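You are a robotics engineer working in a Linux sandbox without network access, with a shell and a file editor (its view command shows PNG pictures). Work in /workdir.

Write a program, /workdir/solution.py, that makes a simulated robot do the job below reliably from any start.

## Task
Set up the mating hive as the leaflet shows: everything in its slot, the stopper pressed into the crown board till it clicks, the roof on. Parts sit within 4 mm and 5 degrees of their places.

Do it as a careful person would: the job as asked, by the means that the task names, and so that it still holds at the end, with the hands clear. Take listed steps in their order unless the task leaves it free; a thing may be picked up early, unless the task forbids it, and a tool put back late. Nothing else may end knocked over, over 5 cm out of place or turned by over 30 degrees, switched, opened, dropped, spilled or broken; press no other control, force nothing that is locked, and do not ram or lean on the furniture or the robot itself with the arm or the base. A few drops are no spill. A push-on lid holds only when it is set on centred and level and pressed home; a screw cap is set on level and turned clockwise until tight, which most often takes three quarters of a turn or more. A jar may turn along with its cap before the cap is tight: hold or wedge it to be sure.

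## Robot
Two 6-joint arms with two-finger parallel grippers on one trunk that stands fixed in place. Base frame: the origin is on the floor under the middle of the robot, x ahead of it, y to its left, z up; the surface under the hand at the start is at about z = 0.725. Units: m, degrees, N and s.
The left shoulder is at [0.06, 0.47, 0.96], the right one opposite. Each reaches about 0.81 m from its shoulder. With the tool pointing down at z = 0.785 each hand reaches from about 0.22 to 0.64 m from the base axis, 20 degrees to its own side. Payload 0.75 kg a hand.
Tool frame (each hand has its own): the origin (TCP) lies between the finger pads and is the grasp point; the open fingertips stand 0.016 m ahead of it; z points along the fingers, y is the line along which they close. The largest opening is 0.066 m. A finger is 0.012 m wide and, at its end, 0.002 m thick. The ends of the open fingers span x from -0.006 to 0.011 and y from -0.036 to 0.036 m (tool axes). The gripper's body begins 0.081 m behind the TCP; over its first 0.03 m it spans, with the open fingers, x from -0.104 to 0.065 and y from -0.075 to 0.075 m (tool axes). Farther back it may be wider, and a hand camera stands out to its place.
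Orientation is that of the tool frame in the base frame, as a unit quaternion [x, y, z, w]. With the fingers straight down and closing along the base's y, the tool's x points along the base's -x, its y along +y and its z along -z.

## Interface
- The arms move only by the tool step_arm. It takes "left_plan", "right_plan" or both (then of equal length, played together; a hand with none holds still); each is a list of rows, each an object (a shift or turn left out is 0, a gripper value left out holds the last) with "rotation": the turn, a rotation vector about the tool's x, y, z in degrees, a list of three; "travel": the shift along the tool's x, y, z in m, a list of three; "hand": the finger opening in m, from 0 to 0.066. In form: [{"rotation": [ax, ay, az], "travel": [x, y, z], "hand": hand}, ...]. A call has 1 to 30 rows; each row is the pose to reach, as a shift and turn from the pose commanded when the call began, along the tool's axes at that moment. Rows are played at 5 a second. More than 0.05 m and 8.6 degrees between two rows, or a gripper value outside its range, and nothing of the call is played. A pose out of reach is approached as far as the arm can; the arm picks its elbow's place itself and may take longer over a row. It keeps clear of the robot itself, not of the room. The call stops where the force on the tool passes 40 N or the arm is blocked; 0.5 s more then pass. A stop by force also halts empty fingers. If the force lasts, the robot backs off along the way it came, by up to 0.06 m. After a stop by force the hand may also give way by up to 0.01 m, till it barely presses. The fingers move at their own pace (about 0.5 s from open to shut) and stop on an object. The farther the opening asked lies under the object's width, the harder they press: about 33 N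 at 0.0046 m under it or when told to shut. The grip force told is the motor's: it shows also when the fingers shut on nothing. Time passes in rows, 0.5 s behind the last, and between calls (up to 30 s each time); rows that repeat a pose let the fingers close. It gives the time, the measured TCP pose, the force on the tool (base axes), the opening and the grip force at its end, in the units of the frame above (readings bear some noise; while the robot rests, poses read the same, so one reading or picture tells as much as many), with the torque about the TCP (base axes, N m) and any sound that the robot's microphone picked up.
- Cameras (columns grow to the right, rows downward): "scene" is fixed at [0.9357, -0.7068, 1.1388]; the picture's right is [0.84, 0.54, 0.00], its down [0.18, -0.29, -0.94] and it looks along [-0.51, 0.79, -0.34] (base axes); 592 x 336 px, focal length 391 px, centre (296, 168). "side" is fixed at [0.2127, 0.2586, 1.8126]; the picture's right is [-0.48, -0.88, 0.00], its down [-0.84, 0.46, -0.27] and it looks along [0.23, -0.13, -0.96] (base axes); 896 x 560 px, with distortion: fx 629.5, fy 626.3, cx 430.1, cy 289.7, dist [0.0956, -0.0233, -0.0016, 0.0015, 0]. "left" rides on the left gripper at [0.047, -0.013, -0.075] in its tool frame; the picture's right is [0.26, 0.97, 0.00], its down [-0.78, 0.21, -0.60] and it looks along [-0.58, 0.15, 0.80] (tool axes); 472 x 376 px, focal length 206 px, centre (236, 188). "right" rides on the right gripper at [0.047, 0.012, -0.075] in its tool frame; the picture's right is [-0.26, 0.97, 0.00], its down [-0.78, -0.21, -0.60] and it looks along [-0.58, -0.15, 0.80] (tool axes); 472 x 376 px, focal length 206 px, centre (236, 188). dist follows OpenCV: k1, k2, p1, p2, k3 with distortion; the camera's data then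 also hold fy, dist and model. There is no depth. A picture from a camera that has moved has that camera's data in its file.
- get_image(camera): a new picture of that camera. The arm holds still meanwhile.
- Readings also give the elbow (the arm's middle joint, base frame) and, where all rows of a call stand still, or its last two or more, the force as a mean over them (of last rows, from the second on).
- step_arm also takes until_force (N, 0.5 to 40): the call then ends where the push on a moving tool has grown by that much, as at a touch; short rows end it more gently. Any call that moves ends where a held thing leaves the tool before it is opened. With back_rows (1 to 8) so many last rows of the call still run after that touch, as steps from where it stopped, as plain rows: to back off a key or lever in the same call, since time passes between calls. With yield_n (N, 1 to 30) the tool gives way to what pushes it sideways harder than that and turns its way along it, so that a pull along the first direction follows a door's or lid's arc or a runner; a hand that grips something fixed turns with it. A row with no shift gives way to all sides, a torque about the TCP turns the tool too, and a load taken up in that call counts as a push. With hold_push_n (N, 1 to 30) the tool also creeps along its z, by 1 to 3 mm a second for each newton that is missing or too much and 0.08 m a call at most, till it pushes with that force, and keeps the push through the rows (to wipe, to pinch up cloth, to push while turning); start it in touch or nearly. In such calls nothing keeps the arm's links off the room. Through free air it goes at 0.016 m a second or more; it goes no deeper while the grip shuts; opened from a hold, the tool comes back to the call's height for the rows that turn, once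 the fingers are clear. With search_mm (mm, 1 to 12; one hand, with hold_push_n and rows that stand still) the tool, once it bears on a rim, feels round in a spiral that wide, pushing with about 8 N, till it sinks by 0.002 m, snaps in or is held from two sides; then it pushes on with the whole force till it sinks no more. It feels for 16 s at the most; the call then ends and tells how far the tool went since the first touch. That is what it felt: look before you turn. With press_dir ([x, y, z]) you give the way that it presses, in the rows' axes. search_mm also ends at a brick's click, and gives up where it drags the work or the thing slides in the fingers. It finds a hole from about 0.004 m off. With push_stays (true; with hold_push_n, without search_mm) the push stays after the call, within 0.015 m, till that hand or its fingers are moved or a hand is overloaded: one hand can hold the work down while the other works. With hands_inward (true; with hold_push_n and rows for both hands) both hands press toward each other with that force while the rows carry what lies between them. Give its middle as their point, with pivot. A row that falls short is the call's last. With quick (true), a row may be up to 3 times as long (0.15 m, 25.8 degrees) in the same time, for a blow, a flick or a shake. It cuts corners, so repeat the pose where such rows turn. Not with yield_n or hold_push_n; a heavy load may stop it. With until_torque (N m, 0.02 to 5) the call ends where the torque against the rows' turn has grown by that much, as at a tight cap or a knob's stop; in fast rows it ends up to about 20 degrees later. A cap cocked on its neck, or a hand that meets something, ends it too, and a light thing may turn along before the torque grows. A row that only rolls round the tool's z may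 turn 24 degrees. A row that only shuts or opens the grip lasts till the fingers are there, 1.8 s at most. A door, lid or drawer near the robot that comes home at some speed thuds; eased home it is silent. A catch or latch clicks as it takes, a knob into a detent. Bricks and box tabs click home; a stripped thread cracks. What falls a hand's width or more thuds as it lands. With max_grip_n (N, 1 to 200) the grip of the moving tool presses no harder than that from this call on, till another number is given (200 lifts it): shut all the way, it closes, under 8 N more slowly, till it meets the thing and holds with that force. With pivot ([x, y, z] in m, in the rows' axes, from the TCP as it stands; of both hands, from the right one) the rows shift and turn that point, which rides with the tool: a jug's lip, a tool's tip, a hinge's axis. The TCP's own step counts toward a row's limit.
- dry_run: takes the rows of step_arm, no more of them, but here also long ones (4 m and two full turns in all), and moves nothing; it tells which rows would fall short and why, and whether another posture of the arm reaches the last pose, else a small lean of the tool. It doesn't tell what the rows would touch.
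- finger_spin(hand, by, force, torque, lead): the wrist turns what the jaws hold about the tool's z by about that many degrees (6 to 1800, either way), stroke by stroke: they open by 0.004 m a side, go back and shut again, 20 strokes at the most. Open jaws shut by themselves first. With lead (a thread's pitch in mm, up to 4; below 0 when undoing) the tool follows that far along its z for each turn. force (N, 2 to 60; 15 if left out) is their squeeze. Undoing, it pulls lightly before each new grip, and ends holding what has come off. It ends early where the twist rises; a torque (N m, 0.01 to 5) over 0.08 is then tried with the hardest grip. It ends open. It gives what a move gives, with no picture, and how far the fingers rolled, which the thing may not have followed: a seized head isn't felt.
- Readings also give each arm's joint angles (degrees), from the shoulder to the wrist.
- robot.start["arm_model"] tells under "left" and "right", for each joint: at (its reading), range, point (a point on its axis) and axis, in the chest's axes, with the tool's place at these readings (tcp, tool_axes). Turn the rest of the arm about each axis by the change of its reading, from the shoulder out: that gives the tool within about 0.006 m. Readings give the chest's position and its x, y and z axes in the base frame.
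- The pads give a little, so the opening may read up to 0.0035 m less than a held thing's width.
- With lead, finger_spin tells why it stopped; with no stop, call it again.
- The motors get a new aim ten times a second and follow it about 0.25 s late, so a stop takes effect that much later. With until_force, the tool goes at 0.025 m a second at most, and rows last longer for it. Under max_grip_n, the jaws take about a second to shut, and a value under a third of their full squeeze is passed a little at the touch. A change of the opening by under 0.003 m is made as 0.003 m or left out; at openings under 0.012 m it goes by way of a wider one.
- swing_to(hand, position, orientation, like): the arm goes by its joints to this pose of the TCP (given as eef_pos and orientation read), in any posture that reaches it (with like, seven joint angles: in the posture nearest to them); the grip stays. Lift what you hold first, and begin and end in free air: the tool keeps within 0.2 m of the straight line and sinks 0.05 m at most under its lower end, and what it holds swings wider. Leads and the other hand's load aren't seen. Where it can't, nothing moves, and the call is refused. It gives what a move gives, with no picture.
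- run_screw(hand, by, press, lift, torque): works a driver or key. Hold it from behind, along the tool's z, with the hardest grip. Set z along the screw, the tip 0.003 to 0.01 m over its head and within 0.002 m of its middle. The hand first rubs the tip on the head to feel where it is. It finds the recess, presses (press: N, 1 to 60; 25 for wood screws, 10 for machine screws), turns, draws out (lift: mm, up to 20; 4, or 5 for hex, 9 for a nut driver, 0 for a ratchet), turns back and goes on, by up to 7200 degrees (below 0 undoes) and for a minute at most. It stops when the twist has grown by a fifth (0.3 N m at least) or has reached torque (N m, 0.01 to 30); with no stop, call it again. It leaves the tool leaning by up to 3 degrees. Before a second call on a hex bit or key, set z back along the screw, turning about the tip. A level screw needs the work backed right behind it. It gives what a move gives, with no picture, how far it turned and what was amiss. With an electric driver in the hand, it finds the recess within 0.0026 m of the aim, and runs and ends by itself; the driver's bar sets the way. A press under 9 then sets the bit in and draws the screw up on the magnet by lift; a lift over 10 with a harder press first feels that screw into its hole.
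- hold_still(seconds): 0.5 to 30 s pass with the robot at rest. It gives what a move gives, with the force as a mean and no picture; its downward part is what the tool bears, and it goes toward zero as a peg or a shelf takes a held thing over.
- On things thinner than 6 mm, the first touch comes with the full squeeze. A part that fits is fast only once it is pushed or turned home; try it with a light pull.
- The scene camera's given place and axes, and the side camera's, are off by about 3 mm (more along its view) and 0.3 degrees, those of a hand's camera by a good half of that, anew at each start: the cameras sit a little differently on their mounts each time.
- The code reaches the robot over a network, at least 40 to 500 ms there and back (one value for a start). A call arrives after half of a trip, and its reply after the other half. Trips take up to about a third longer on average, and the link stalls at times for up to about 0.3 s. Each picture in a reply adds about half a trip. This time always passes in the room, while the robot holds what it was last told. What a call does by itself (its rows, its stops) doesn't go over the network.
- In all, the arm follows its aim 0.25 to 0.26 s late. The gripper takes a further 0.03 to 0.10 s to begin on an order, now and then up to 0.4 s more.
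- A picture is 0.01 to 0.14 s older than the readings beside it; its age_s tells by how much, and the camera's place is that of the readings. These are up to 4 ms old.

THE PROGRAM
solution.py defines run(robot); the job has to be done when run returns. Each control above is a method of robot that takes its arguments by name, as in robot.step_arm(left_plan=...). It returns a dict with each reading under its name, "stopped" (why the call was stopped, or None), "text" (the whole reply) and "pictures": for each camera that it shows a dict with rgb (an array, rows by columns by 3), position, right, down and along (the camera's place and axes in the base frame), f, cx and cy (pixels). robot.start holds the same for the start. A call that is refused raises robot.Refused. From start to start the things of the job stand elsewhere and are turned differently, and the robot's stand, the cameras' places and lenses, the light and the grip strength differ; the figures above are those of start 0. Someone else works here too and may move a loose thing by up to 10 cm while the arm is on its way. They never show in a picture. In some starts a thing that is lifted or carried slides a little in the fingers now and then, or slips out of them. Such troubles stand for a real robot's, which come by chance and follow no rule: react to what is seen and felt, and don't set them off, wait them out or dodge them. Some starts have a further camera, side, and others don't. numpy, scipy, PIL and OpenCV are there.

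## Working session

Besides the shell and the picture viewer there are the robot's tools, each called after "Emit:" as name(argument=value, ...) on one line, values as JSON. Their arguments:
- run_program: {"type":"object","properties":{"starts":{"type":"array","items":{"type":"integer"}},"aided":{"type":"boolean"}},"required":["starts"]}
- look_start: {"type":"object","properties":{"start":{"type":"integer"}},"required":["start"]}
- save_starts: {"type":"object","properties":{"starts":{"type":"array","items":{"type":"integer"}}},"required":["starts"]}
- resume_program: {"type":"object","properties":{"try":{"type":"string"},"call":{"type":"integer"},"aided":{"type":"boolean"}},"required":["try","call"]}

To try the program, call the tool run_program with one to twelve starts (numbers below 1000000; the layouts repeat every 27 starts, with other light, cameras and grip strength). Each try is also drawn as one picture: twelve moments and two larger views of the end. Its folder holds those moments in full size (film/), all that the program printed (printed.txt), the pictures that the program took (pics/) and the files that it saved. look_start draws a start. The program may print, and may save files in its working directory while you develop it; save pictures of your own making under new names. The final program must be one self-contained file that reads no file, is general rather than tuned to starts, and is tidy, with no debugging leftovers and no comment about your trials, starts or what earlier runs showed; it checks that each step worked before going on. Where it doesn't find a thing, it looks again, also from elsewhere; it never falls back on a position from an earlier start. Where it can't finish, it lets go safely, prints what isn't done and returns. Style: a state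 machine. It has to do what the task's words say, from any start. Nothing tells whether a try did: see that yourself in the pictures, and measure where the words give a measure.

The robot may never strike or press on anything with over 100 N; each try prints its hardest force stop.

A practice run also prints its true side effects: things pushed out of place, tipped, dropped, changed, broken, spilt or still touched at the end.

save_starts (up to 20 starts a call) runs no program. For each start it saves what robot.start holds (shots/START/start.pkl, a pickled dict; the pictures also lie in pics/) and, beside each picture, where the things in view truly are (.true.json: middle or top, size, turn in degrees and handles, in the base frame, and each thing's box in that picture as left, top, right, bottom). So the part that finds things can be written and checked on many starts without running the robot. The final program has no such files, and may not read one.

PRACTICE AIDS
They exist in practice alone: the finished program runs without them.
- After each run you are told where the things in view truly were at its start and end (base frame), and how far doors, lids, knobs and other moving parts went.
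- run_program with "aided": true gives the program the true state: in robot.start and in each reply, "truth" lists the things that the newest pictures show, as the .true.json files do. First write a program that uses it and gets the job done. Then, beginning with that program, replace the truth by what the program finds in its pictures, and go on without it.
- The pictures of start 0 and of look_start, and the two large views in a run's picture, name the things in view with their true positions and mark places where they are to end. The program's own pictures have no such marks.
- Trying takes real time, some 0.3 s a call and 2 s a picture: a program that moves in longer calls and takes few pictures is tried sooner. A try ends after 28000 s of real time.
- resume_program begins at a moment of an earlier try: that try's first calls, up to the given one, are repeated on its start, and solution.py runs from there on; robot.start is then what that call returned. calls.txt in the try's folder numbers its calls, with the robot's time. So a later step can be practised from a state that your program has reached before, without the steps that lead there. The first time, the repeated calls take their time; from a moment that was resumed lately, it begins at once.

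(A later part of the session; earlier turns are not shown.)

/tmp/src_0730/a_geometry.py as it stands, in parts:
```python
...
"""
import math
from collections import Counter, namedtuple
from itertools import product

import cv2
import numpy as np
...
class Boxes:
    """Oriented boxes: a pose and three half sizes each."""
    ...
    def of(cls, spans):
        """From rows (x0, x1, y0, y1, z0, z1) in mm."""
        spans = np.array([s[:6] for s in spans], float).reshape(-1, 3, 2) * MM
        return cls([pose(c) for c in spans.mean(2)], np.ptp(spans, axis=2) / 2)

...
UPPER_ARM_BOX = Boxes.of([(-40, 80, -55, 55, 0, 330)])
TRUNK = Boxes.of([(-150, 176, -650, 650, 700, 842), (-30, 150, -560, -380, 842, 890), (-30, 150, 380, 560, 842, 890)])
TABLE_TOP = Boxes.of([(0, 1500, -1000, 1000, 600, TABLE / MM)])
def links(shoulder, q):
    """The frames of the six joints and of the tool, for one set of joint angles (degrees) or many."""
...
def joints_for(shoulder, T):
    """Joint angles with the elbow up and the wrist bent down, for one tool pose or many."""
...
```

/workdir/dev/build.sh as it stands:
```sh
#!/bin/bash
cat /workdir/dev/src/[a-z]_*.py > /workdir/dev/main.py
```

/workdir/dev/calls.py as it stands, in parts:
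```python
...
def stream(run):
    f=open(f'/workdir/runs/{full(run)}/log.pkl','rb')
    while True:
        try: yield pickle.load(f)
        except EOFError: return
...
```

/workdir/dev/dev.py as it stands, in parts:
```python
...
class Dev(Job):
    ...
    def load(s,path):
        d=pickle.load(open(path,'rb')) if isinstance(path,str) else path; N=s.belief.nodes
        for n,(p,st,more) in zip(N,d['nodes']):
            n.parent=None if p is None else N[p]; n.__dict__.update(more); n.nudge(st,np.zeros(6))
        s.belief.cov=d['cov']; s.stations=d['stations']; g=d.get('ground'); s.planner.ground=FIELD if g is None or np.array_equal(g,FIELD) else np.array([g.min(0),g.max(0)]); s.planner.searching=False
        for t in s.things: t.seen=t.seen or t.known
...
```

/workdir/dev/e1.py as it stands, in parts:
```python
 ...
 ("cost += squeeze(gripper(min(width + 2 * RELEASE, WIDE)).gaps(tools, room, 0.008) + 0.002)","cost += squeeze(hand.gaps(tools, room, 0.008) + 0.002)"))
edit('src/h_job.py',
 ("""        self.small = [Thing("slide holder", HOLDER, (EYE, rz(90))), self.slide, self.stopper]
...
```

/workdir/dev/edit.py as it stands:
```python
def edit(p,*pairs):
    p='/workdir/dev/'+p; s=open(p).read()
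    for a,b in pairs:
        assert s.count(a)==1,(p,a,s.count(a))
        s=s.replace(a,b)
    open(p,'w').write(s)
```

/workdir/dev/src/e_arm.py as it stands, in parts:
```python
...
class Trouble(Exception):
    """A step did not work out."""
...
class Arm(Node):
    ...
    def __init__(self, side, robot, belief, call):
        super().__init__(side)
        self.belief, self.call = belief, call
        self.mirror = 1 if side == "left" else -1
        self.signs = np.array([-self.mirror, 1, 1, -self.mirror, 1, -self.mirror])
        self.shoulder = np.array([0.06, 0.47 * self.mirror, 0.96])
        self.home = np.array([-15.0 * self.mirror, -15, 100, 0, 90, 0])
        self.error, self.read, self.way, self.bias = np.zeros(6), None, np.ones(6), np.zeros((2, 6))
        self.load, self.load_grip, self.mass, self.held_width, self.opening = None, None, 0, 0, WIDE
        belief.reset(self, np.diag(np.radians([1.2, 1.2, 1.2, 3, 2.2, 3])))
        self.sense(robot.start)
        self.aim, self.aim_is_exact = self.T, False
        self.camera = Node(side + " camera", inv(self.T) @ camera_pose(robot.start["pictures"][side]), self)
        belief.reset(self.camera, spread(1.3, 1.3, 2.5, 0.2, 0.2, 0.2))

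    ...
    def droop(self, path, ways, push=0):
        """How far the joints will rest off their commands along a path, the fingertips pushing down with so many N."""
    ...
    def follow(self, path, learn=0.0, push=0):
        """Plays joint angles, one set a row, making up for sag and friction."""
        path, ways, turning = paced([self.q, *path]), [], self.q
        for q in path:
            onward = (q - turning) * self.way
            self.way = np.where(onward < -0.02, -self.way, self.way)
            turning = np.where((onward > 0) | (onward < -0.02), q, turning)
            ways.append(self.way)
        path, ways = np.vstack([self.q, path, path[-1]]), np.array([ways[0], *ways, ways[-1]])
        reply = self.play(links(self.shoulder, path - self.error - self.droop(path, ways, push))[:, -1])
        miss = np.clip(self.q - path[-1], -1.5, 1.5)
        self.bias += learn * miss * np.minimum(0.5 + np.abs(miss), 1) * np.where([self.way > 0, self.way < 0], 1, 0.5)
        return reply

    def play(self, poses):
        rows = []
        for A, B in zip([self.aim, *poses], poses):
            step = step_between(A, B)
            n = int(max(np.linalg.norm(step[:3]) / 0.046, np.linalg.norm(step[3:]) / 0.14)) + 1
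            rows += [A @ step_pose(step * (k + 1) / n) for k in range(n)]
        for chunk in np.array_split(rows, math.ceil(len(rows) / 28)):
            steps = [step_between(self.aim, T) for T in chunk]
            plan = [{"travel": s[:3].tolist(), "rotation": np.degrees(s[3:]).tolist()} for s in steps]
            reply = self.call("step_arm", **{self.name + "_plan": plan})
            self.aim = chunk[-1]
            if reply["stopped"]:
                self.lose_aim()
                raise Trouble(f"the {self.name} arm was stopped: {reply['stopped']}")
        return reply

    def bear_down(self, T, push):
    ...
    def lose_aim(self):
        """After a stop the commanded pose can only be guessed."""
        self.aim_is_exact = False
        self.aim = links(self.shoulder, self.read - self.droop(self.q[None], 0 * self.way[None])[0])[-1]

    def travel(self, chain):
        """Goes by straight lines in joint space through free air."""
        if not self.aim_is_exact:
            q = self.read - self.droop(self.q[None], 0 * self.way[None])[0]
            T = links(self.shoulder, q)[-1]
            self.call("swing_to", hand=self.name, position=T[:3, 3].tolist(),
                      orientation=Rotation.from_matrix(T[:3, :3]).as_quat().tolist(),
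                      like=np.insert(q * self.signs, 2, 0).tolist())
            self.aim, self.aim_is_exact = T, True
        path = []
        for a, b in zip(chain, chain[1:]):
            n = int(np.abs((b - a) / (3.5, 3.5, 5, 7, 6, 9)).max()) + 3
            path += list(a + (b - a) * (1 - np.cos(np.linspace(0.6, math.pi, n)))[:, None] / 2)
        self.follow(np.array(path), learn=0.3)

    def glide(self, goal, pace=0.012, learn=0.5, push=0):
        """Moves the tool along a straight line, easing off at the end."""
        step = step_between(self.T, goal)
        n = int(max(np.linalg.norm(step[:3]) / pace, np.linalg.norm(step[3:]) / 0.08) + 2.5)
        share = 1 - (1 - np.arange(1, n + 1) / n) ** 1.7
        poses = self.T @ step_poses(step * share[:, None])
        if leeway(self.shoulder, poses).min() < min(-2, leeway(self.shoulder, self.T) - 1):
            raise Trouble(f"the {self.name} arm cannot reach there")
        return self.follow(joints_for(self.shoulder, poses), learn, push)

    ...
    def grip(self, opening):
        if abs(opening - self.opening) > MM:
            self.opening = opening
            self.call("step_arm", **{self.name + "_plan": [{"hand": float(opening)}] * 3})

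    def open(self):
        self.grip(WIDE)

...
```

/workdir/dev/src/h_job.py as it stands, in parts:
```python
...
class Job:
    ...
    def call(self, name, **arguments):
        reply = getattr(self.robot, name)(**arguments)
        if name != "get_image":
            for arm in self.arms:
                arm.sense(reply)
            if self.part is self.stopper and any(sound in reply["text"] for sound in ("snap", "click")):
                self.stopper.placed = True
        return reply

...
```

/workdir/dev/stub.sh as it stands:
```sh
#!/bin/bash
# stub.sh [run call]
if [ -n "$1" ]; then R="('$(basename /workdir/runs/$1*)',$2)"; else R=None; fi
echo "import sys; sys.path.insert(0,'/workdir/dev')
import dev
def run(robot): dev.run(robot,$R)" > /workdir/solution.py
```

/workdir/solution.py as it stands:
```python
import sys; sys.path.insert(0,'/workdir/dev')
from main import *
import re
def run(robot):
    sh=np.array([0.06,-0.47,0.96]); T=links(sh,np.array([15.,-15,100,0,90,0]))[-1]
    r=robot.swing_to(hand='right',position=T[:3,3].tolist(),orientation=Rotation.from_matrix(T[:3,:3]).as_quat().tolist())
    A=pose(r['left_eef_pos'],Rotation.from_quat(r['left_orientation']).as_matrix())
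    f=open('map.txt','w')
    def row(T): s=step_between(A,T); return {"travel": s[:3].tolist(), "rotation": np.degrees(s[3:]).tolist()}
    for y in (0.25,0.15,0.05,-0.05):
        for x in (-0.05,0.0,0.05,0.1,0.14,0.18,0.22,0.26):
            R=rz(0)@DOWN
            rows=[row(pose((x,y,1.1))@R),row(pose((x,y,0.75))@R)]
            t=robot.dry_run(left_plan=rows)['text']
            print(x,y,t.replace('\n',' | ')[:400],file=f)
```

```bash
cd /workdir/dev; grep -h -o "heard.*" /workdir/runs/*/log.txt | sort | uniq -c; cat > e2.py <<'E'
from edit import edit
edit('src/a_geometry.py',
 ("import math\nfrom collections import Counter, namedtuple\n","import math\nimport re\nfrom collections import Counter, namedtuple\nfrom contextlib import suppress\n"),
 ("TRUNK = Boxes.of([(-150, 176, -650, 650, 700, 842), (-30, 150, -560, -380, 842, 890), (-30, 150, 380, 560, 842, 890)])",
  "TRUNK = Boxes.of([(-150, 176, -650, 650, 700, 842), (-400, -40, -380, 380, 842, 2000),\n                  (-30, 150, -560, -380, 842, 890), (-30, 150, 380, 560, 842, 890)])"))
edit('src/e_arm.py',
 ("        self.belief, self.call = belief, call\n","        self.belief, self.call, self.refusal = belief, call, robot.Refused\n"),
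 ("""        reply = self.play(links(self.shoulder, path - self.error - self.droop(path, ways, push))[:, -1])
        miss = np.clip(self.q - path[-1], -1.5, 1.5)
        self.bias += learn * miss * np.minimum(0.5 + np.abs(miss), 1) * np.where([self.way > 0, self.way < 0], 1, 0.5)
        return reply

    def play(self, poses):
""","""        self.play(links(self.shoulder, path - self.error - self.droop(path, ways, push))[:, -1])
        if self.miss(links(self.shoulder, path[-1])[-1]) > 0.04:
            self.lose_aim()
            raise Trouble(f"the {self.name} arm did not get there")
        miss = np.clip(self.q - path[-1], -1.5, 1.5)
        change = learn * miss * np.minimum(0.5 + np.abs(miss), 1) * np.where([self.way > 0, self.way < 0], 1, 0.5)
        self.bias = np.clip(self.bias + change, -2.5, 2.5)

    def play(self, poses):
        \"\"\"Commands the tool to the poses in turn, with more rows between them where they are far apart.\"\"\"
"""),
 ("""            reply = self.call("step_arm", **{self.name + "_plan": plan})
            self.aim = chunk[-1]
            if reply["stopped"]:
                self.lose_aim()
                raise Trouble(f"the {self.name} arm was stopped: {reply['stopped']}")
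        return reply
""","""            stop = self.take_aim(self.call("step_arm", **{self.name + "_plan": plan}), chunk)
            if stop:
                raise Trouble(f"the {self.name} arm {stop}")

    def take_aim(self, reply, rows):
        \"\"\"Keeps track of the commanded pose after a call with these rows. Tells why it ended early, if it did.\"\"\"
        short = re.search(r"out of reach.*?row (\\d+)", reply["text"])
        self.aim = rows[min(int(short[1]), len(rows)) - 1 if short else -1]
        self.aim_is_exact &= not short
        if reply["stopped"]:
            self.lose_aim()
            return f"was stopped ({reply['stopped']})"
        return "fell short" if np.linalg.norm((self.aim - rows[-1])[:3, 3]) > 0.008 else None
"""),
 ("""            self.call("swing_to", hand=self.name, position=T[:3, 3].tolist(),
                      orientation=Rotation.from_matrix(T[:3, :3]).as_quat().tolist(),
                      like=np.insert(q * self.signs, 2, 0).tolist())
            self.aim, self.aim_is_exact = T, True
""","""            with suppress(self.refusal):
                reply = self.call("swing_to", hand=self.name, position=T[:3, 3].tolist(), like=np.insert(q * self.signs, 2, 0).tolist(),
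                                  orientation=Rotation.from_matrix(T[:3, :3]).as_quat().tolist())
                self.aim_is_exact = True
                self.take_aim(reply, [T])
"""),
 ("        return self.follow(joints_for(self.shoulder, poses), learn, push)","        self.follow(joints_for(self.shoulder, poses), learn, push)"),
 ("""            self.call("step_arm", **{self.name + "_plan": [{"hand": float(opening)}] * 3})""",
  """            self.take_aim(self.call("step_arm", **{self.name + "_plan": [{"hand": float(opening)}] * 3}), [self.aim])"""))
edit('src/h_job.py',
 ("""            if self.part is self.stopper and any(sound in reply["text"] for sound in ("snap", "click")):
                self.stopper.placed = True
""","""            for sound in re.findall(r"\\b(snap|click|pop)", reply["text"].partition("heard")[2]):
                if self.part is self.stopper or sound == "pop" and not self.roof.placed:
                    self.stopper.placed = sound != "pop"
"""))
E
python3 e2.py && ./build.sh; python3 - <<'E'
import sys; sys.path.insert(0,'/workdir/dev')
from calls import *
n=-1
for name,a,r in stream('046_start14'):
    if isinstance(r,str): continue
    n+=1
    if n in (486,488): print(r['text'][-700:]); print([k for k in r if 'hear' in k or 'sound' in k])
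    if n>488: break
import glob
mx=0
for f in glob.glob('/workdir/runs/04[346]*/st/*.pkl'):
    if '046_start20' in f: continue
    d=pickle.load(open(f,'rb'))
    b=max(np.abs(x[2]['bias']).max() for x in d['nodes'] if 'bias' in x[2])
    if b>mx: mx=b; print(f,b)
E
```

```text
      1 heard: pop
     23 heard: snap
      1 heard: thud | stopped in row 10 (left hand): the held thing left the tool; the commanded pose is now the measured one
34]
left_moment: [-0.03, 0.03, -0.02]
left_width: 0.0659
left_grasp_force: 0.0
left_joint angles: [22.3, 57.9, 0.0, 53.3, 75.4, 89.3, 55.0]
left_elbow: [0.3249, 0.362, 1.0689]
right_eef_pos: [0.4326, -0.0246, 0.8608]
right_orientation: [0.135, 0.979, -0.027, 0.148]
right_ft_force: [2.5, 2.1, 25.9]
right_mean force: [2.1, 2.5, 25.98]
right_moment: [0.24, 0.1, 0.03]
right_width: 0.0236
right_grasp_force: 32.7
right_joint angles: [55.7, 49.6, 0.0, 51.5, -17.2, 74.7, 75.3]
right_elbow: [0.21, -0.2489, 1.1088]
right joints allow a turn about the tool's z of: [100.0, -250.0]
chest position: [-0.0002, 0.0003, 0.9599]
chest axes: [[1.0, 0.0, 0.0004], [0.0, 1.0, 0.0], [-0.0004, 0.0, 1.0]]
heard: snap
['heard']
3, 0.05, 0.49]
left_moment: [-0.04, 0.01, 0.01]
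left_width: 0.0659
left_grasp_force: 0.1
left_joint angles: [22.3, 58.0, 0.0, 53.3, 75.4, 89.3, 55.0]
left_elbow: [0.3249, 0.362, 1.0689]
right_eef_pos: [0.4323, -0.0239, 0.8614]
right_orientation: [0.135, 0.979, -0.025, 0.148]
right_ft_force: [2.6, 3.2, 0.1]
right_mean force: [2.17, 3.31, 0.97]
right_moment: [-0.11, 0.02, 0.0]
right_width: 0.0397
right_grasp_force: 0.1
right_joint angles: [55.7, 49.5, 0.0, 51.5, -17.1, 74.6, 75.3]
right_elbow: [0.21, -0.249, 1.1098]
right joints allow a turn about the tool's z of: [100.0, -240.0]
chest position: [0.0001, 0.0003, 0.9599]
chest axes: [[1.0, 0.0, 0.0], [0.0, 1.0, 0.0], [0.0, 0.0, 1.0]]
heard: pop
['heard']
/workdir/runs/046_start14/st/0308.pkl 0.19854174986602569
/workdir/runs/046_start14/st/0495.pkl 0.3326263803403708
/workdir/runs/046_start14/st/0458.pkl 0.4812470702222794
/workdir/runs/044_start13/st/0318.pkl 0.5767300551453918
/workdir/runs/044_start13/st/0505.pkl 0.6789484577651994
/workdir/runs/044_start13/st/0144.pkl 0.8716847232921834
/workdir/runs/043_start12/st/0368.pkl 2.015589944751465
/workdir/runs/043_start12/st/0495.pkl 2.1363943851741545
```

```bash
cd /workdir/dev; python3 - <<'E'
from edit import edit
edit('src/h_job.py',("""            for sound in re.findall(r"\\b(snap|click|pop)", reply["text"].partition("heard")[2]):
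                if self.part is self.stopper or sound == "pop" and not self.roof.placed:
                    self.stopper.placed = sound != "pop"
""","""            for sound in re.findall("snap|click|pop", str(reply.get("heard"))) if self.part is self.stopper else ():
                self.stopper.placed = sound != "pop"
"""))
E
./build.sh; ./stub.sh 046_start14 458
```

```text
(no output)
```

Emit:
resume_program(try="046_start14", call=458, aided=true)

```text
start 14: the program ran to its end; ended at 1053 s after 81 calls; force stops 0; side effects: none; picture: runs/048_start14/film.png
truly, at the start (base frame, m): mating hive middle [0.471, -0.036, 0.784], turned -88.0 degrees; fondant feeder middle [0.311, -0.113, 0.773], turned 150.0 degrees; comb frame middle [0.559, -0.246, 0.781], turned -92.0 degrees; comb frame middle [0.558, -0.29, 0.781], turned -92.0 degrees; comb frame middle [0.557, -0.334, 0.781], turned -92.0 degrees; comb frame middle [0.556, -0.378, 0.781], turned -92.0 degrees; queen excluder middle [0.555, -0.418, 0.786], turned -92.0 degrees; entrance slide middle [0.302, -0.327, 0.746], turned -32.0 degrees; crown board middle [0.646, 0.278, 0.736], turned 60.0 degrees; hive roof middle [0.358, 0.273, 0.758], turned -84.0 degrees; stopper middle [0.401, -0.425, 0.736], turned 124.0 degrees; slide holder middle [0.29, -0.28, 0.741], turned 33.0 degrees; frame holder middle [0.557, -0.329, 0.738], turned -92.0 degrees
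truly, at the end (base frame, m): mating hive middle [0.418, -0.028, 0.784], turned -77.0 degrees; fondant feeder middle [0.446, -0.103, 0.785], turned -77.0 degrees; comb frame middle [0.426, -0.011, 0.793], turned -77.0 degrees; comb frame middle [0.434, -0.046, 0.793], turned -77.0 degrees; comb frame middle [0.419, 0.024, 0.793], turned -77.0 degrees; comb frame middle [0.411, 0.056, 0.793], turned -77.0 degrees; queen excluder middle [0.439, -0.071, 0.786], turned 103.0 degrees; entrance slide middle [0.344, -0.004, 0.765], turned -77.0 degrees; crown board middle [0.428, -0.026, 0.848], turned -77.0 degrees; hive roof middle [0.429, -0.024, 0.862], turned 103.0 degrees; stopper middle [0.428, -0.026, 0.848], turned -36.0 degrees; slide holder middle [0.29, -0.28, 0.741], turned 33.0 degrees; frame holder middle [0.557, -0.329, 0.738], turned -92.0 degrees
The hive is set up x1 |  539  1053s END placed ['slide', 'exclud', 'feeder', 'fr1', 'fr2', 'fr3', 'fr4', 'board', 'stoppe', 'roof'] real 77s
```

```bash
cd /workdir/dev; cut -c1-190 /workdir/runs/048_start14/log.txt | head -30; ./stub.sh 046_start20 524
```

```text
 458     0s ALL hive[-2.  2.  0.] y-0 t0/0 roof[-3.  3. -0.] y+0 t0/0 holder[-1.  0.  0.] y+1 t0/0 board[-3.  2.  0.] y-0 t1/0 feeder[-2.  2.  1.] y-0 t0/0 holder[-0.  3.  0.] y+1 t0/0 slide
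Taking the stopper
 458     0s take right stopper tilt 15 q [   3.   31.  112.   11.   49. -153.] w 26.0
 460   896s match r holder 0.65/245 holder 0.75/94 stoppe 0.59/56  0.5s holder[-1.  0.  0.] y+0 t0/0 holder[-2.  3.  0.] y-0 t0/0
 463   901s match r stoppe 0.59/65  0.1s stoppe[-4.  3.  0.] y-70 t0/0
 469   912s    lower True [ 0.6 -0.1  0. ] miss 0.6 F [0.8 0.5 1.2]
 470   914s    width 23.9
 473   918s match r stoppe 0.68/37  0.1s stoppe[-4.  4. -0.] y-71 t2/1
 478   934s match rl stoppe 0.47/29 hive 0.56/383 board 0.46/232 | off [ 3.5 -0.9 36.3] [ 0.3 -0.2 -0.5]  0.9s stoppe[-2.  2. -1.] y-71 t0/1 hive[-3.  4.  0.] y-0 t0/0
 481   942s    lower True [-0.4  0.3  1.2] miss 0.7 F [0.9 1.5 1.4]
 483   942s match rl hive 0.57/346 board 0.45/161  0.8s hive[-3.  4.  0.] y-0 t0/0 board[-3.  3. -0.] y-0 t0/0
 484   945s    lower True [ 0.5 -0.9 -0.3] miss 1.1 F [1.4 1.3 1.9]
 486   945s match rl hive 0.54/326 board 0.46/171  0.7s hive[-3.  4.  0.] y-0 t0/0 board[-3.  3. -0.] y-0 t0/0
   [489] heard: snap
 498   966s match rl stoppe 0.35/33 hive 0.54/440 board 0.52/226 | off [ 1.1 -0.5 -0.5] [-1.   0.8 -0.1]  1.1s stoppe[-4.  2. -1.] y-71 t1/0 hive[-4.  3.  0.] y-0 t0/0
Taking the hive roof
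 498   966s take left hive roof tilt 20 q [ -41.   28.  109.   16.   59. -147.] w 20.0
 501   980s match l roof 0.67/200  0.2s roof[-3.  1. -0.] y+0 t0/0
 504   985s match l roof 0.65/183  0.1s roof[-4.  2. -0.] y+0 t0/0
 507   991s    lower True [ 0.2 -0.3 -0.4] miss 0.4 F [ 0.4 -0.6  0.8]
 508   993s    width 19.6
 511   997s match l roof 0.51/135  0.1s roof[-3.  3. -1.] y+0 t0/0
 516  1014s match lr roof 0.64/331 hive 0.48/124 | off [ 1.4  0.  43.8] [-0.4 -0.6 -0.1]  0.6s roof[-4.  2.  0.] y-0 t1/1 hive[-4.  4.  0.] y-0 t0/0
 520  1023s    lower True [-0.1  0.7 -1.2] miss 1.0 F [ 1.3 -0.7 -1. ]
 522  1023s match lr roof 0.69/342 hive 0.49/105 | off [-1.9  0.4 16.9] [ 0.1  0.1 -0.1]  0.5s roof[-5.  3. -0.] y-0 t0/1 hive[-4.  3.  0.] y-0 t0/0
 527  1030s match lr roof 0.69/345 hive 0.48/104 | off [-0.2 -0.4 19.8] [ 0.1 -0.1  0. ]  0.7s roof[-4.  3. -1.] y-0 t0/1 hive[-4.  3.  0.] y-0 t0/0
 528  1033s    lower True [0.2 0.2 0.3] miss 0.6 F [ 1.3 -1.9  0.7]
 530  1033s match lr roof 0.67/328 hive 0.48/98 | off [-0.7  0.3  0.5] [0.1 0.3 0.1]  0.5s roof[-4.  2.  0.] y-0 t0/0 hive[-4.  3.  0.] y-0 t0/0
 537  1044s match lr roof 0.75/445 hive 0.48/98 | off [-0.7  0.2 -0.1] [-0.3  0.2  0. ]  0.5s roof[-4.  2. -1.] y-0 t0/0 hive[-4.  3.  0.] y-0 t0/0
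The hive is set up
```

Emit:
resume_program(try="046_start20", call=524, aided=true)

```text
start 20: the program ran to its end; ended at 991 s after 37 calls; force stops 0; side effects: none; picture: runs/049_start20/film.png
truly, at the start (base frame, m): mating hive middle [0.401, 0.111, 0.784], turned -88.0 degrees; fondant feeder middle [0.28, -0.083, 0.773], turned 108.0 degrees; comb frame middle [0.481, -0.134, 0.781], turned -92.0 degrees; comb frame middle [0.479, -0.178, 0.781], turned -92.0 degrees; comb frame middle [0.478, -0.222, 0.781], turned -92.0 degrees; comb frame middle [0.476, -0.266, 0.781], turned -92.0 degrees; queen excluder middle [0.474, -0.306, 0.786], turned -92.0 degrees; entrance slide middle [0.266, -0.303, 0.73], turned 43.0 degrees; crown board middle [0.559, 0.479, 0.736], turned 5.0 degrees; hive roof middle [0.316, 0.405, 0.758], turned -90.0 degrees; stopper middle [0.393, -0.431, 0.736], turned 89.0 degrees; slide holder middle [0.31, -0.2, 0.741], turned 0.0 degrees; frame holder middle [0.478, -0.218, 0.738], turned -92.0 degrees; leaflet middle [0.73, 0.069, 0.858], turned -77.0 degrees
truly, at the end (base frame, m): mating hive middle [0.332, 0.038, 0.784], turned -34.0 degrees; fondant feeder middle [0.405, 0.001, 0.785], turned 146.0 degrees; comb frame middle [0.327, 0.056, 0.793], turned -35.0 degrees; comb frame middle [0.355, 0.035, 0.793], turned 145.0 degrees; comb frame middle [0.298, 0.075, 0.793], turned 146.0 degrees; comb frame middle [0.27, 0.095, 0.793], turned 146.0 degrees; queen excluder middle [0.376, 0.02, 0.786], turned -34.0 degrees; entrance slide middle [0.261, 0.005, 0.765], turned -34.0 degrees; crown board middle [0.338, 0.048, 0.848], turned 146.0 degrees; hive roof middle [0.338, 0.048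, 0.862], turned -34.0 degrees; stopper middle [0.338, 0.048, 0.848], turned -70.0 degrees; slide holder middle [0.31, -0.2, 0.741], turned 0.0 degrees; frame holder middle [0.478, -0.218, 0.738], turned -92.0 degrees
The hive is set up x1 |  561   991s END placed ['slide', 'exclud', 'feeder', 'fr1', 'fr2', 'fr3', 'fr4', 'board', 'stoppe', 'roof'] real 32s
```

```bash
cd /workdir/dev; python3 - <<'E'
from edit import edit
edit('src/h_job.py',("""            for sound in re.findall("snap|click|pop", str(reply.get("heard"))) if self.part is self.stopper else ():
                self.stopper.placed = sound != "pop"
""","""        for sound in re.findall("snap|click|pop", str(reply.get("heard"))) if self.part is self.stopper else ():
            self.stopper.placed = sound != "pop"
"""))
E
./build.sh; ./stub.sh; df -h /workdir | tail -1; du -sh /workdir/runs
```

```text
/dev/vda        252G   11G   71G  13% /
7.8G	/workdir/runs
```

Emit:
run_program(starts=[23,24,25,26,108,113,121,122], aided=true)

```text
start 23: the program ran to its end; ended at 918 s after 505 calls; force stops 0; side effects: none; picture: runs/050_start23/film.png
truly, at the start (base frame, m): mating hive middle [0.412, -0.015, 0.784], turned -98.0 degrees; fondant feeder middle [0.231, -0.092, 0.773], turned -163.0 degrees; comb frame middle [0.439, -0.185, 0.781], turned -90.0 degrees; comb frame middle [0.44, -0.229, 0.781], turned -90.0 degrees; comb frame middle [0.44, -0.273, 0.781], turned -90.0 degrees; comb frame middle [0.44, -0.317, 0.781], turned -90.0 degrees; queen excluder middle [0.44, -0.357, 0.786], turned -90.0 degrees; entrance slide middle [0.281, -0.43, 0.73], turned 148.0 degrees; crown board middle [0.494, 0.31, 0.736], turned -85.0 degrees; hive roof middle [0.302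, 0.283, 0.758], turned -78.0 degrees; stopper middle [0.471, -0.411, 0.736], turned -160.0 degrees; slide holder middle [0.31, -0.3, 0.741], turned 0.0 degrees; frame holder middle [0.44, -0.269, 0.738], turned -90.0 degrees
truly, at the end (base frame, m): mating hive middle [0.365, -0.024, 0.784], turned -72.0 degrees; fondant feeder middle [0.4, -0.096, 0.785], turned -72.0 degrees; comb frame middle [0.37, -0.006, 0.793], turned -72.0 degrees; comb frame middle [0.382, -0.039, 0.793], turned -72.0 degrees; comb frame middle [0.36, 0.027, 0.793], turned 108.0 degrees; comb frame middle [0.349, 0.059, 0.793], turned -72.0 degrees; queen excluder middle [0.39, -0.064, 0.786], turned -72.0 degrees; entrance slide middle [0.288, -0.006, 0.765], turned -72.0 degrees; crown board middle [0.375, -0.022, 0.848], turned 108.0 degrees; hive roof middle [0.375, -0.02, 0.862], turned -72.0 degrees; stopper middle [0.375, -0.022, 0.848], turned -117.0 degrees; slide holder middle [0.31, -0.3, 0.741], turned 0.0 degrees; frame holder middle [0.44, -0.269, 0.738], turned -90.0 degrees
The hive is set up x1 |  505   918s END placed ['slide', 'exclud', 'feeder', 'fr1', 'fr2', 'fr3', 'fr4', 'board', 'stoppe', 'roof'] real 790s

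start 24: the program ran to its end; ended at 918 s after 508 calls; force stops 0; side effects: none; picture: runs/050_start24/film.png
truly, at the start (base frame, m): mating hive middle [0.427, 0.01, 0.784], turned 0.0 degrees; fondant feeder middle [0.367, -0.223, 0.773], turned -12.0 degrees; comb frame middle [0.479, -0.279, 0.781], turned -90.0 degrees; comb frame middle [0.479, -0.323, 0.781], turned -90.0 degrees; comb frame middle [0.479, -0.367, 0.781], turned -90.0 degrees; comb frame middle [0.48, -0.411, 0.781], turned -90.0 degrees; queen excluder middle [0.48, -0.451, 0.786], turned -90.0 degrees; entrance slide middle [0.297, -0.505, 0.73], turned -92.0 degrees; crown board middle [0.524, 0.258, 0.736], turned -93.0 degrees; hive roof middle [0.301, 0.276, 0.758], turned -100.0 degrees; stopper middle [0.46, -0.19, 0.736], turned 144.0 degrees; slide holder middle [0.31, -0.35, 0.741], turned 0.0 degrees; frame holder middle [0.479, -0.363, 0.738], turned -90.0 degrees; leaflet middle [0.725, -0.096, 0.858], turned -86.0 degrees
truly, at the end (base frame, m): mating hive middle [0.359, -0.024, 0.784], turned -53.0 degrees; fondant feeder middle [0.416, -0.081, 0.785], turned 127.0 degrees; comb frame middle [0.359, -0.005, 0.793], turned -53.0 degrees; comb frame middle [0.379, -0.033, 0.793], turned -53.0 degrees; comb frame middle [0.337, 0.022, 0.793], turned -53.0 degrees; comb frame middle [0.316, 0.05, 0.793], turned -53.0 degrees; queen excluder middle [0.395, -0.055, 0.786], turned -53.0 degrees; entrance slide middle [0.281, -0.033, 0.765], turned -53.0 degrees; crown board middle [0.368, -0.018, 0.848], turned -53.0 degrees; hive roof middle [0.367, -0.018, 0.862], turned 127.0 degrees; stopper middle [0.368, -0.018, 0.848], turned 5.0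 degrees; slide holder middle [0.31, -0.35, 0.741], turned 0.0 degrees; frame holder middle [0.479, -0.363, 0.738], turned -90.0 degrees
The hive is set up x1 |  508   918s END placed ['slide', 'exclud', 'feeder', 'fr1', 'fr2', 'fr3', 'fr4', 'board', 'stoppe', 'roof'] real 777s

start 25: the program ran to its end; ended at 105 s after 28 calls; force stops 0; side effects: none; picture: runs/050_start25/film.png
truly, at the start (base frame, m): mating hive middle [0.399, 0.02, 0.784], turned -174.0 degrees; fondant feeder middle [0.25, -0.125, 0.773], turned -103.0 degrees; comb frame middle [0.49, -0.119, 0.781], turned -87.0 degrees; comb frame middle [0.492, -0.163, 0.781], turned -87.0 degrees; comb frame middle [0.495, -0.207, 0.781], turned -87.0 degrees; comb frame middle [0.498, -0.251, 0.781], turned -87.0 degrees; queen excluder middle [0.5, -0.29, 0.786], turned -87.0 degrees; entrance slide middle [0.402, -0.399, 0.73], turned 126.0 degrees; crown board middle [0.468, 0.314, 0.736], turned 92.0 degrees; hive roof middle [0.293, 0.258, 0.758], turned 89.0 degrees; stopper middle [0.284, -0.342, 0.736], turned -33.0 degrees; slide holder middle [0.31, -0.25, 0.741], turned 0.0 degrees; frame holder middle [0.495, -0.202, 0.738], turned -87.0 degrees; leaflet middle [0.701, 0.178, 0.858], turned -75.0 degrees
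truly, at the end (base frame, m): mating hive middle [0.399, 0.02, 0.784], turned -174.0 degrees; fondant feeder middle [0.25, -0.125, 0.773], turned -103.0 degrees; comb frame middle [0.49, -0.119, 0.781], turned -87.0 degrees; comb frame middle [0.492, -0.163, 0.781], turned -87.0 degrees; comb frame middle [0.495, -0.207, 0.781], turned -87.0 degrees; comb frame middle [0.498, -0.251, 0.781], turned -87.0 degrees; queen excluder middle [0.5, -0.29, 0.786], turned -87.0 degrees; entrance slide middle [0.402, -0.399, 0.73], turned 126.0 degrees; crown board middle [0.468, 0.314, 0.736], turned 92.0 degrees; hive roof middle [0.293, 0.258, 0.758], turned 89.0 degrees; stopper middle [0.284, -0.342, 0.736], turned -33.0 degrees; slide holder middle [0.31, -0.25, 0.741], turned 0.0 degrees; frame holder middle [0.495, -0.202, 0.738], turned -87.0 degrees
Traceback (most recent call last): x1 |   28   104s END placed [] real 207s

start 26: the program ran to its end; ended at 1159 s after 586 calls; force stops 0; side effects: none; picture: runs/050_start26/film.png
truly, at the start (base frame, m): mating hive middle [0.496, -0.024, 0.784], turned 88.0 degrees; fondant feeder middle [0.312, 0.008, 0.773], turned -32.0 degrees; comb frame middle [0.523, -0.186, 0.781], turned -88.0 degrees; comb frame middle [0.525, -0.23, 0.781], turned -88.0 degrees; comb frame middle [0.526, -0.274, 0.781], turned -88.0 degrees; comb frame middle [0.528, -0.318, 0.781], turned -88.0 degrees; queen excluder middle [0.529, -0.358, 0.786], turned -88.0 degrees; entrance slide middle [0.584, -0.415, 0.73], turned 133.0 degrees; crown board middle [0.639, 0.326, 0.736], turned 92.0 degrees; hive roof middle [0.328, 0.301, 0.758], turned -87.0 degrees; stopper middle [0.384, -0.426, 0.736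], turned 75.0 degrees; frame holder middle [0.526, -0.27, 0.738], turned -88.0 degrees; slide holder middle [0.36, -0.3, 0.741], turned 0.0 degrees
truly, at the end (base frame, m): mating hive middle [0.486, -0.04, 0.784], turned 172.0 degrees; fondant feeder middle [0.406, -0.039, 0.785], turned 172.0 degrees; comb frame middle [0.499, -0.052, 0.793], turned -8.0 degrees; comb frame middle [0.464, -0.047, 0.793], turned -8.0 degrees; comb frame middle [0.534, -0.057, 0.793], turned -8.0 degrees; comb frame middle [0.568, -0.064, 0.793], turned -8.0 degrees; queen excluder middle [0.439, -0.045, 0.786], turned -8.0 degrees; entrance slide middle [0.535, 0.021, 0.765], turned 172.0 degrees; crown board middle [0.484, -0.05, 0.848], turned 172.0 degrees; hive roof middle [0.486, -0.05, 0.862], turned -8.0 degrees; stopper middle [0.484, -0.05, 0.848], turned 79.0 degrees; slide holder middle [0.36, -0.3, 0.741], turned 0.0 degrees; frame holder middle [0.526, -0.27, 0.738], turned -88.0 degrees
The hive is set up x1 |  586  1159s END placed ['slide', 'exclud', 'feeder', 'fr1', 'fr2', 'fr3', 'fr4', 'board', 'stoppe', 'roof'] real 853s

start 108: the program ran to its end; ended at 1176 s after 592 calls; force stops 0; side effects: none; picture: runs/050_start108/film.png
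truly, at the start (base frame, m): mating hive middle [0.519, 0.141, 0.784], turned -179.0 degrees; fondant feeder middle [0.364, -0.062, 0.773], turned 159.0 degrees; comb frame middle [0.553, -0.025, 0.781], turned -91.0 degrees; comb frame middle [0.552, -0.069, 0.781], turned -91.0 degrees; comb frame middle [0.551, -0.113, 0.781], turned -91.0 degrees; comb frame middle [0.55, -0.157, 0.781], turned -91.0 degrees; queen excluder middle [0.549, -0.197, 0.786], turned -91.0 degrees; entrance slide middle [0.637, -0.279, 0.73], turned -98.0 degrees; crown board middle [0.639, 0.42, 0.736], turned 155.0 degrees; hive roof middle [0.378, 0.403, 0.758], turned -84.0 degrees; stopper middle [0.319, -0.217, 0.736], turned 32.0 degrees; slide holder middle [0.41, -0.2, 0.741], turned 0.0 degrees; frame holder middle [0.551, -0.109, 0.738], turned -91.0 degrees
truly, at the end (base frame, m): mating hive middle [0.416, 0.133, 0.784], turned 148.0 degrees; fondant feeder middle [0.343, 0.166, 0.785], turned -33.0 degrees; comb frame middle [0.423, 0.115, 0.793], turned -33.0 degrees; comb frame middle [0.392, 0.134, 0.793], turned -32.0 degrees; comb frame middle [0.452, 0.097, 0.793], turned -32.0 degrees; comb frame middle [0.482, 0.078, 0.793], turned -32.0 degrees; queen excluder middle [0.37, 0.148, 0.786], turned -32.0 degrees; entrance slide middle [0.485, 0.168, 0.765], turned 148.0 degrees; crown board middle [0.409, 0.124, 0.848], turned 148.0 degrees; hive roof middle [0.408, 0.123, 0.862], turned -33.0 degrees; stopper middle [0.409, 0.124, 0.848], turned -47.0 degrees; slide holder middle [0.41, -0.2, 0.741], turned 0.0 degrees
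The hive is set up x1 |  592  1176s END placed ['slide', 'exclud', 'feeder', 'fr1', 'fr2', 'fr3', 'fr4', 'board', 'stoppe', 'roof'] real 854s

start 113: the program ran to its end; ended at 1475 s after 645 calls; force stops 0; side effects: none; picture: runs/050_start113/film.png
truly, at the start (base frame, m): mating hive middle [0.501, 0.044, 0.784], turned -90.0 degrees; fondant feeder middle [0.431, -0.129, 0.773], turned -94.0 degrees; comb frame middle [0.579, -0.156, 0.781], turned -94.0 degrees; comb frame middle [0.575, -0.2, 0.781], turned -94.0 degrees; comb frame middle [0.572, -0.244, 0.781], turned -94.0 degrees; comb frame middle [0.569, -0.288, 0.781], turned -94.0 degrees; queen excluder middle [0.566, -0.328, 0.786], turned -94.0 degrees; entrance slide middle [0.617, -0.029, 0.73], turned -148.0 degrees; crown board middle [0.617, 0.419, 0.736], turned -80.0 degrees; hive roof middle [0.399, 0.332, 0.758], turned -95.0 degrees; stopper middle [0.455, -0.366, 0.736], turned -75.0 degrees; slide holder middle [0.41, -0.25, 0.741], turned 0.0 degrees; frame holder middle [0.573, -0.24, 0.738], turned -94.0 degrees
truly, at the end (base frame, m): mating hive middle [0.376, 0.046, 0.784], turned -87.0 degrees; fondant feeder middle [0.391, -0.032, 0.785], turned -87.0 degrees; comb frame middle [0.387, 0.061, 0.793], turned -87.0 degrees; comb frame middle [0.389, 0.027, 0.793], turned -87.0 degrees; comb frame middle [0.384, 0.096, 0.793], turned -87.0 degrees; comb frame middle [0.383, 0.131, 0.793], turned -87.0 degrees; queen excluder middle [0.39, 0.001, 0.786], turned -88.0 degrees; entrance slide middle [0.307, 0.084, 0.765], turned -87.0 degrees; crown board middle [0.386, 0.046, 0.848], turned -87.0 degrees; hive roof middle [0.387, 0.047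, 0.862], turned 93.0 degrees; stopper middle [0.386, 0.046, 0.848], turned -93.0 degrees; slide holder middle [0.41, -0.25, 0.741], turned 0.0 degrees
Trouble: no way to take the entrance slide x1; Trouble: not where it was: crown board x1; The hive is set up x1 |  645  1474s END placed ['slide', 'exclud', 'feeder', 'fr1', 'fr2', 'fr3', 'fr4', 'board', 'stoppe', 'roof'] real 1052s

start 121: the program ran to its end; ended at 1061 s after 530 calls; force stops 0; side effects: none; picture: runs/050_start121/film.png
truly, at the start (base frame, m): mating hive middle [0.356, 0.075, 0.784], turned -93.0 degrees; fondant feeder middle [0.403, -0.394, 0.773], turned -62.0 degrees; comb frame middle [0.47, -0.102, 0.781], turned -90.0 degrees; comb frame middle [0.47, -0.146, 0.781], turned -90.0 degrees; comb frame middle [0.47, -0.19, 0.781], turned -90.0 degrees; comb frame middle [0.469, -0.234, 0.781], turned -90.0 degrees; queen excluder middle [0.469, -0.274, 0.786], turned -90.0 degrees; entrance slide middle [0.264, -0.214, 0.73], turned 179.0 degrees; crown board middle [0.511, 0.344, 0.736], turned 85.0 degrees; hive roof middle [0.308, 0.407, 0.758], turned 75.0 degrees; stopper middle [0.572, -0.131, 0.736], turned 23.0 degrees; frame holder middle [0.47, -0.185, 0.738], turned -90.0 degrees; slide holder middle [0.22, -0.167, 0.741], turned 0.0 degrees; leaflet middle [0.726, -0.016, 0.858], turned -92.0 degrees
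truly, at the end (base frame, m): mating hive middle [0.337, 0.01, 0.784], turned -169.0 degrees; fondant feeder middle [0.261, -0.016, 0.785], turned 11.0 degrees; comb frame middle [0.353, 0.003, 0.793], turned 12.0 degrees; comb frame middle [0.319, -0.004, 0.793], turned -168.0 degrees; comb frame middle [0.388, 0.009, 0.793], turned 12.0 degrees; comb frame middle [0.421, 0.016, 0.793], turned 11.0 degrees; queen excluder middle [0.293, -0.009, 0.786], turned -169.0 degrees; entrance slide middle [0.362, 0.084, 0.765], turned -169.0 degrees; crown board middle [0.338, -0.001, 0.848], turned 11.0 degrees; hive roof middle [0.339, -0.001, 0.862], turned 12.0 degrees; stopper middle [0.338, -0.001, 0.848], turned 166.0 degrees; frame holder middle [0.47, -0.185, 0.738], turned -90.0 degrees; slide holder middle [0.22, -0.167, 0.741], turned 0.0 degrees
Trouble: the right arm was stopped (stopped in row 6 (right hand): the x1; The hive is set up x1 |  530  1060s END placed ['slide', 'exclud', 'feeder', 'fr1', 'fr2', 'fr3', 'fr4', 'board', 'stoppe', 'roof'] real 822s

start 122: the program ran to its end; ended at 1103 s after 545 calls; force stops 0; side effects: none; picture: runs/050_start122/film.png
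truly, at the start (base frame, m): mating hive middle [0.471, -0.036, 0.784], turned -88.0 degrees; fondant feeder middle [0.311, -0.113, 0.773], turned 150.0 degrees; comb frame middle [0.559, -0.246, 0.781], turned -92.0 degrees; comb frame middle [0.558, -0.29, 0.781], turned -92.0 degrees; comb frame middle [0.557, -0.334, 0.781], turned -92.0 degrees; comb frame middle [0.556, -0.378, 0.781], turned -92.0 degrees; queen excluder middle [0.555, -0.418, 0.786], turned -92.0 degrees; entrance slide middle [0.302, -0.327, 0.746], turned -32.0 degrees; crown board middle [0.646, 0.278, 0.736], turned 60.0 degrees; hive roof middle [0.358, 0.273, 0.758], turned -84.0 degrees; stopper middle [0.401, -0.425, 0.736], turned 124.0 degrees; frame holder middle [0.557, -0.329, 0.738], turned -92.0 degrees; slide holder middle [0.29, -0.28, 0.741], turned 33.0 degrees
truly, at the end (base frame, m): mating hive middle [0.413, -0.024, 0.784], turned -71.0 degrees; fondant feeder middle [0.449, -0.096, 0.785], turned -71.0 degrees; comb frame middle [0.419, -0.006, 0.793], turned -71.0 degrees; comb frame middle [0.43, -0.04, 0.793], turned -71.0 degrees; comb frame middle [0.409, 0.026, 0.793], turned -71.0 degrees; comb frame middle [0.396, 0.058, 0.793], turned -71.0 degrees; queen excluder middle [0.438, -0.064, 0.786], turned 109.0 degrees; entrance slide middle [0.337, -0.008, 0.765], turned -71.0 degrees; crown board middle [0.423, -0.022, 0.848], turned -71.0 degrees; hive roof middle [0.424, -0.02, 0.862], turned -71.0 degrees; stopper middle [0.423, -0.022, 0.848], turned -61.0 degrees; slide holder middle [0.29, -0.28, 0.741], turned 33.0 degrees; frame holder middle [0.557, -0.329, 0.738], turned -92.0 degrees
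Trouble: not where it was: fondant feeder x1; The hive is set up x1 |  545  1103s END placed ['slide', 'exclud', 'feeder', 'fr1', 'fr2', 'fr3', 'fr4', 'board', 'stoppe', 'roof'] real 847s
```

```bash
tail -40 /workdir/runs/050_start25/log.txt; cat /workdir/solution.py | head -30
```

```text
  19    55s match r hive 0.64/143 holder 0.57/120 feeder 0.74/29 exclud 0.51/32 fr1 0.57/22 fr2 0.25/4 fr3 0.10/3 fr4 0.69/68  0.9s hive[-2.  1.  0.] y+1 t0/0 roof[-5.  1. -0.] y+1 t0/0
  21    61s match r hive 0.57/111 roof 0.69/36 holder 0.41/82 board 0.70/27 feeder 0.68/15 exclud 0.35/22 fr1 0.75/70 fr2 0.75/73 fr3 0.72/76 fr4 0.58/73  1.4s hive[-2.  3.  0.] y+1 t0/0 roof[-4. -0. -0.] y+1 t0/0
  23    66s match r hive 0.54/130 roof 0.59/46 holder 0.41/81 board 0.72/52 exclud 0.59/54 fr1 0.77/84 fr2 0.77/85 fr3 0.74/91 fr4 0.74/93  1.2s hive[-2.  3.  0.] y+1 t0/0 roof[-4.  0. -0.] y+1 t0/0
  24    73s spot mating hive 10 True 0.70/726 [0.4  0.02 0.78] 6.0s hive[-2.  4.  0.] y+1 t0/0
  24    73s spot leaflet 10 True 0.57/366 [0.68 0.18 0.86] 2.3s 
  24    73s spot slide holder 10 True 0.71/218 [ 0.31 -0.25  0.74] 1.9s holder[2. 1. 0.] y+1 t0/0
  24    73s spot stopper 10 True 0.74/65 [ 0.29 -0.34  0.74] 1.6s stoppe[3. 1. 0.] y-83 t0/0
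  24    73s spot entrance slide 10 True 0.51/146 [ 0.41 -0.4   0.72] 11.5s slide[ 3.  1. -7.] y+0 t85/64
  26    99s match r holder 0.72/132 holder 0.72/27 exclud 0.28/6 fr2 0.80/24 fr3 0.78/55 fr4 0.63/27  0.6s hive[-1.  4.  0.] y+1 t0/0 roof[-4.  2. -0.] y+1 t0/0
  28   104s match r hive 0.60/95 roof 0.37/5 leafle 0.25/67 holder 0.60/135 board 0.16/1 stoppe 0.72/45 exclud 0.51/33 fr1 0.72/78 fr2 0.71/81 fr3 0.77/79 fr4 0.71/69  1.6s hive[-2.  3.  0.] y+1 t0/0 roof[-5.  2. -0.] y+2 t0/0
Traceback (most recent call last):
  File "/workdir/dev/dev.py", line 136, in run_
    try: job.run()
         ~~~~~~~^^
  File "/workdir/dev/main.py", line 1811, in run
    state = state() if patient else self.finish()
            ~~~~~^^
  File "/workdir/dev/main.py", line 2120, in survey
    self.look_closer()
    ~~~~~~~~~~~~~~~~^^
  File "/workdir/dev/main.py", line 1963, in look_closer
    self.look_for(thing)
    ~~~~~~~~~~~~~^^^^^^^
  File "/workdir/dev/main.py", line 1954, in look_for
    self.spot(lost, pictures)
    ~~~~~~~~~^^^^^^^^^^^^^^^^
  File "/workdir/dev/dev.py", line 89, in spot
    t0=time.process_time(); ok=super().spot(thing,pictures,*more,**kw)
                               ~~~~~~~~~~~~^^^^^^^^^^^^^^^^^^^^^^^^^^^
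  File "/workdir/dev/main.py", line 1883, in spot
    guesses = hunt.best(thing.rests, count=3) + hunt.best(thing.rests, True, 2) + (hunt.fallen(thing.world) if thing.seen else [])
                                                                                   ~~~~~~~~~~~^^^^^^^^^^^^^
  File "/workdir/dev/main.py", line 874, in fallen
    places = np.c_[middle[:2] + rng.normal(size=(draws, 2)) * 0.045, rng.uniform(TABLE, min(middle[2], TABLE + 0.14) + MM, draws)]
                                                                     ~~~~~~~~~~~^^^^^^^^^^^^^^^^^^^^^^^^^^^^^^^^^^^^^^^^^^^^^^^^^
  File "numpy/random/_generator.pyx", line 1098, in numpy.random._generator.Generator.uniform
  File "numpy/random/_common.pyx", line 635, in numpy.random._common.cont
  File "numpy/random/_common.pyx", line 433, in numpy.random._common.check_constraint
ValueError: high - low < 0
  28   104s END placed [] real 207s
import sys; sys.path.insert(0,'/workdir/dev')
import dev
def run(robot): dev.run(robot,None)
```

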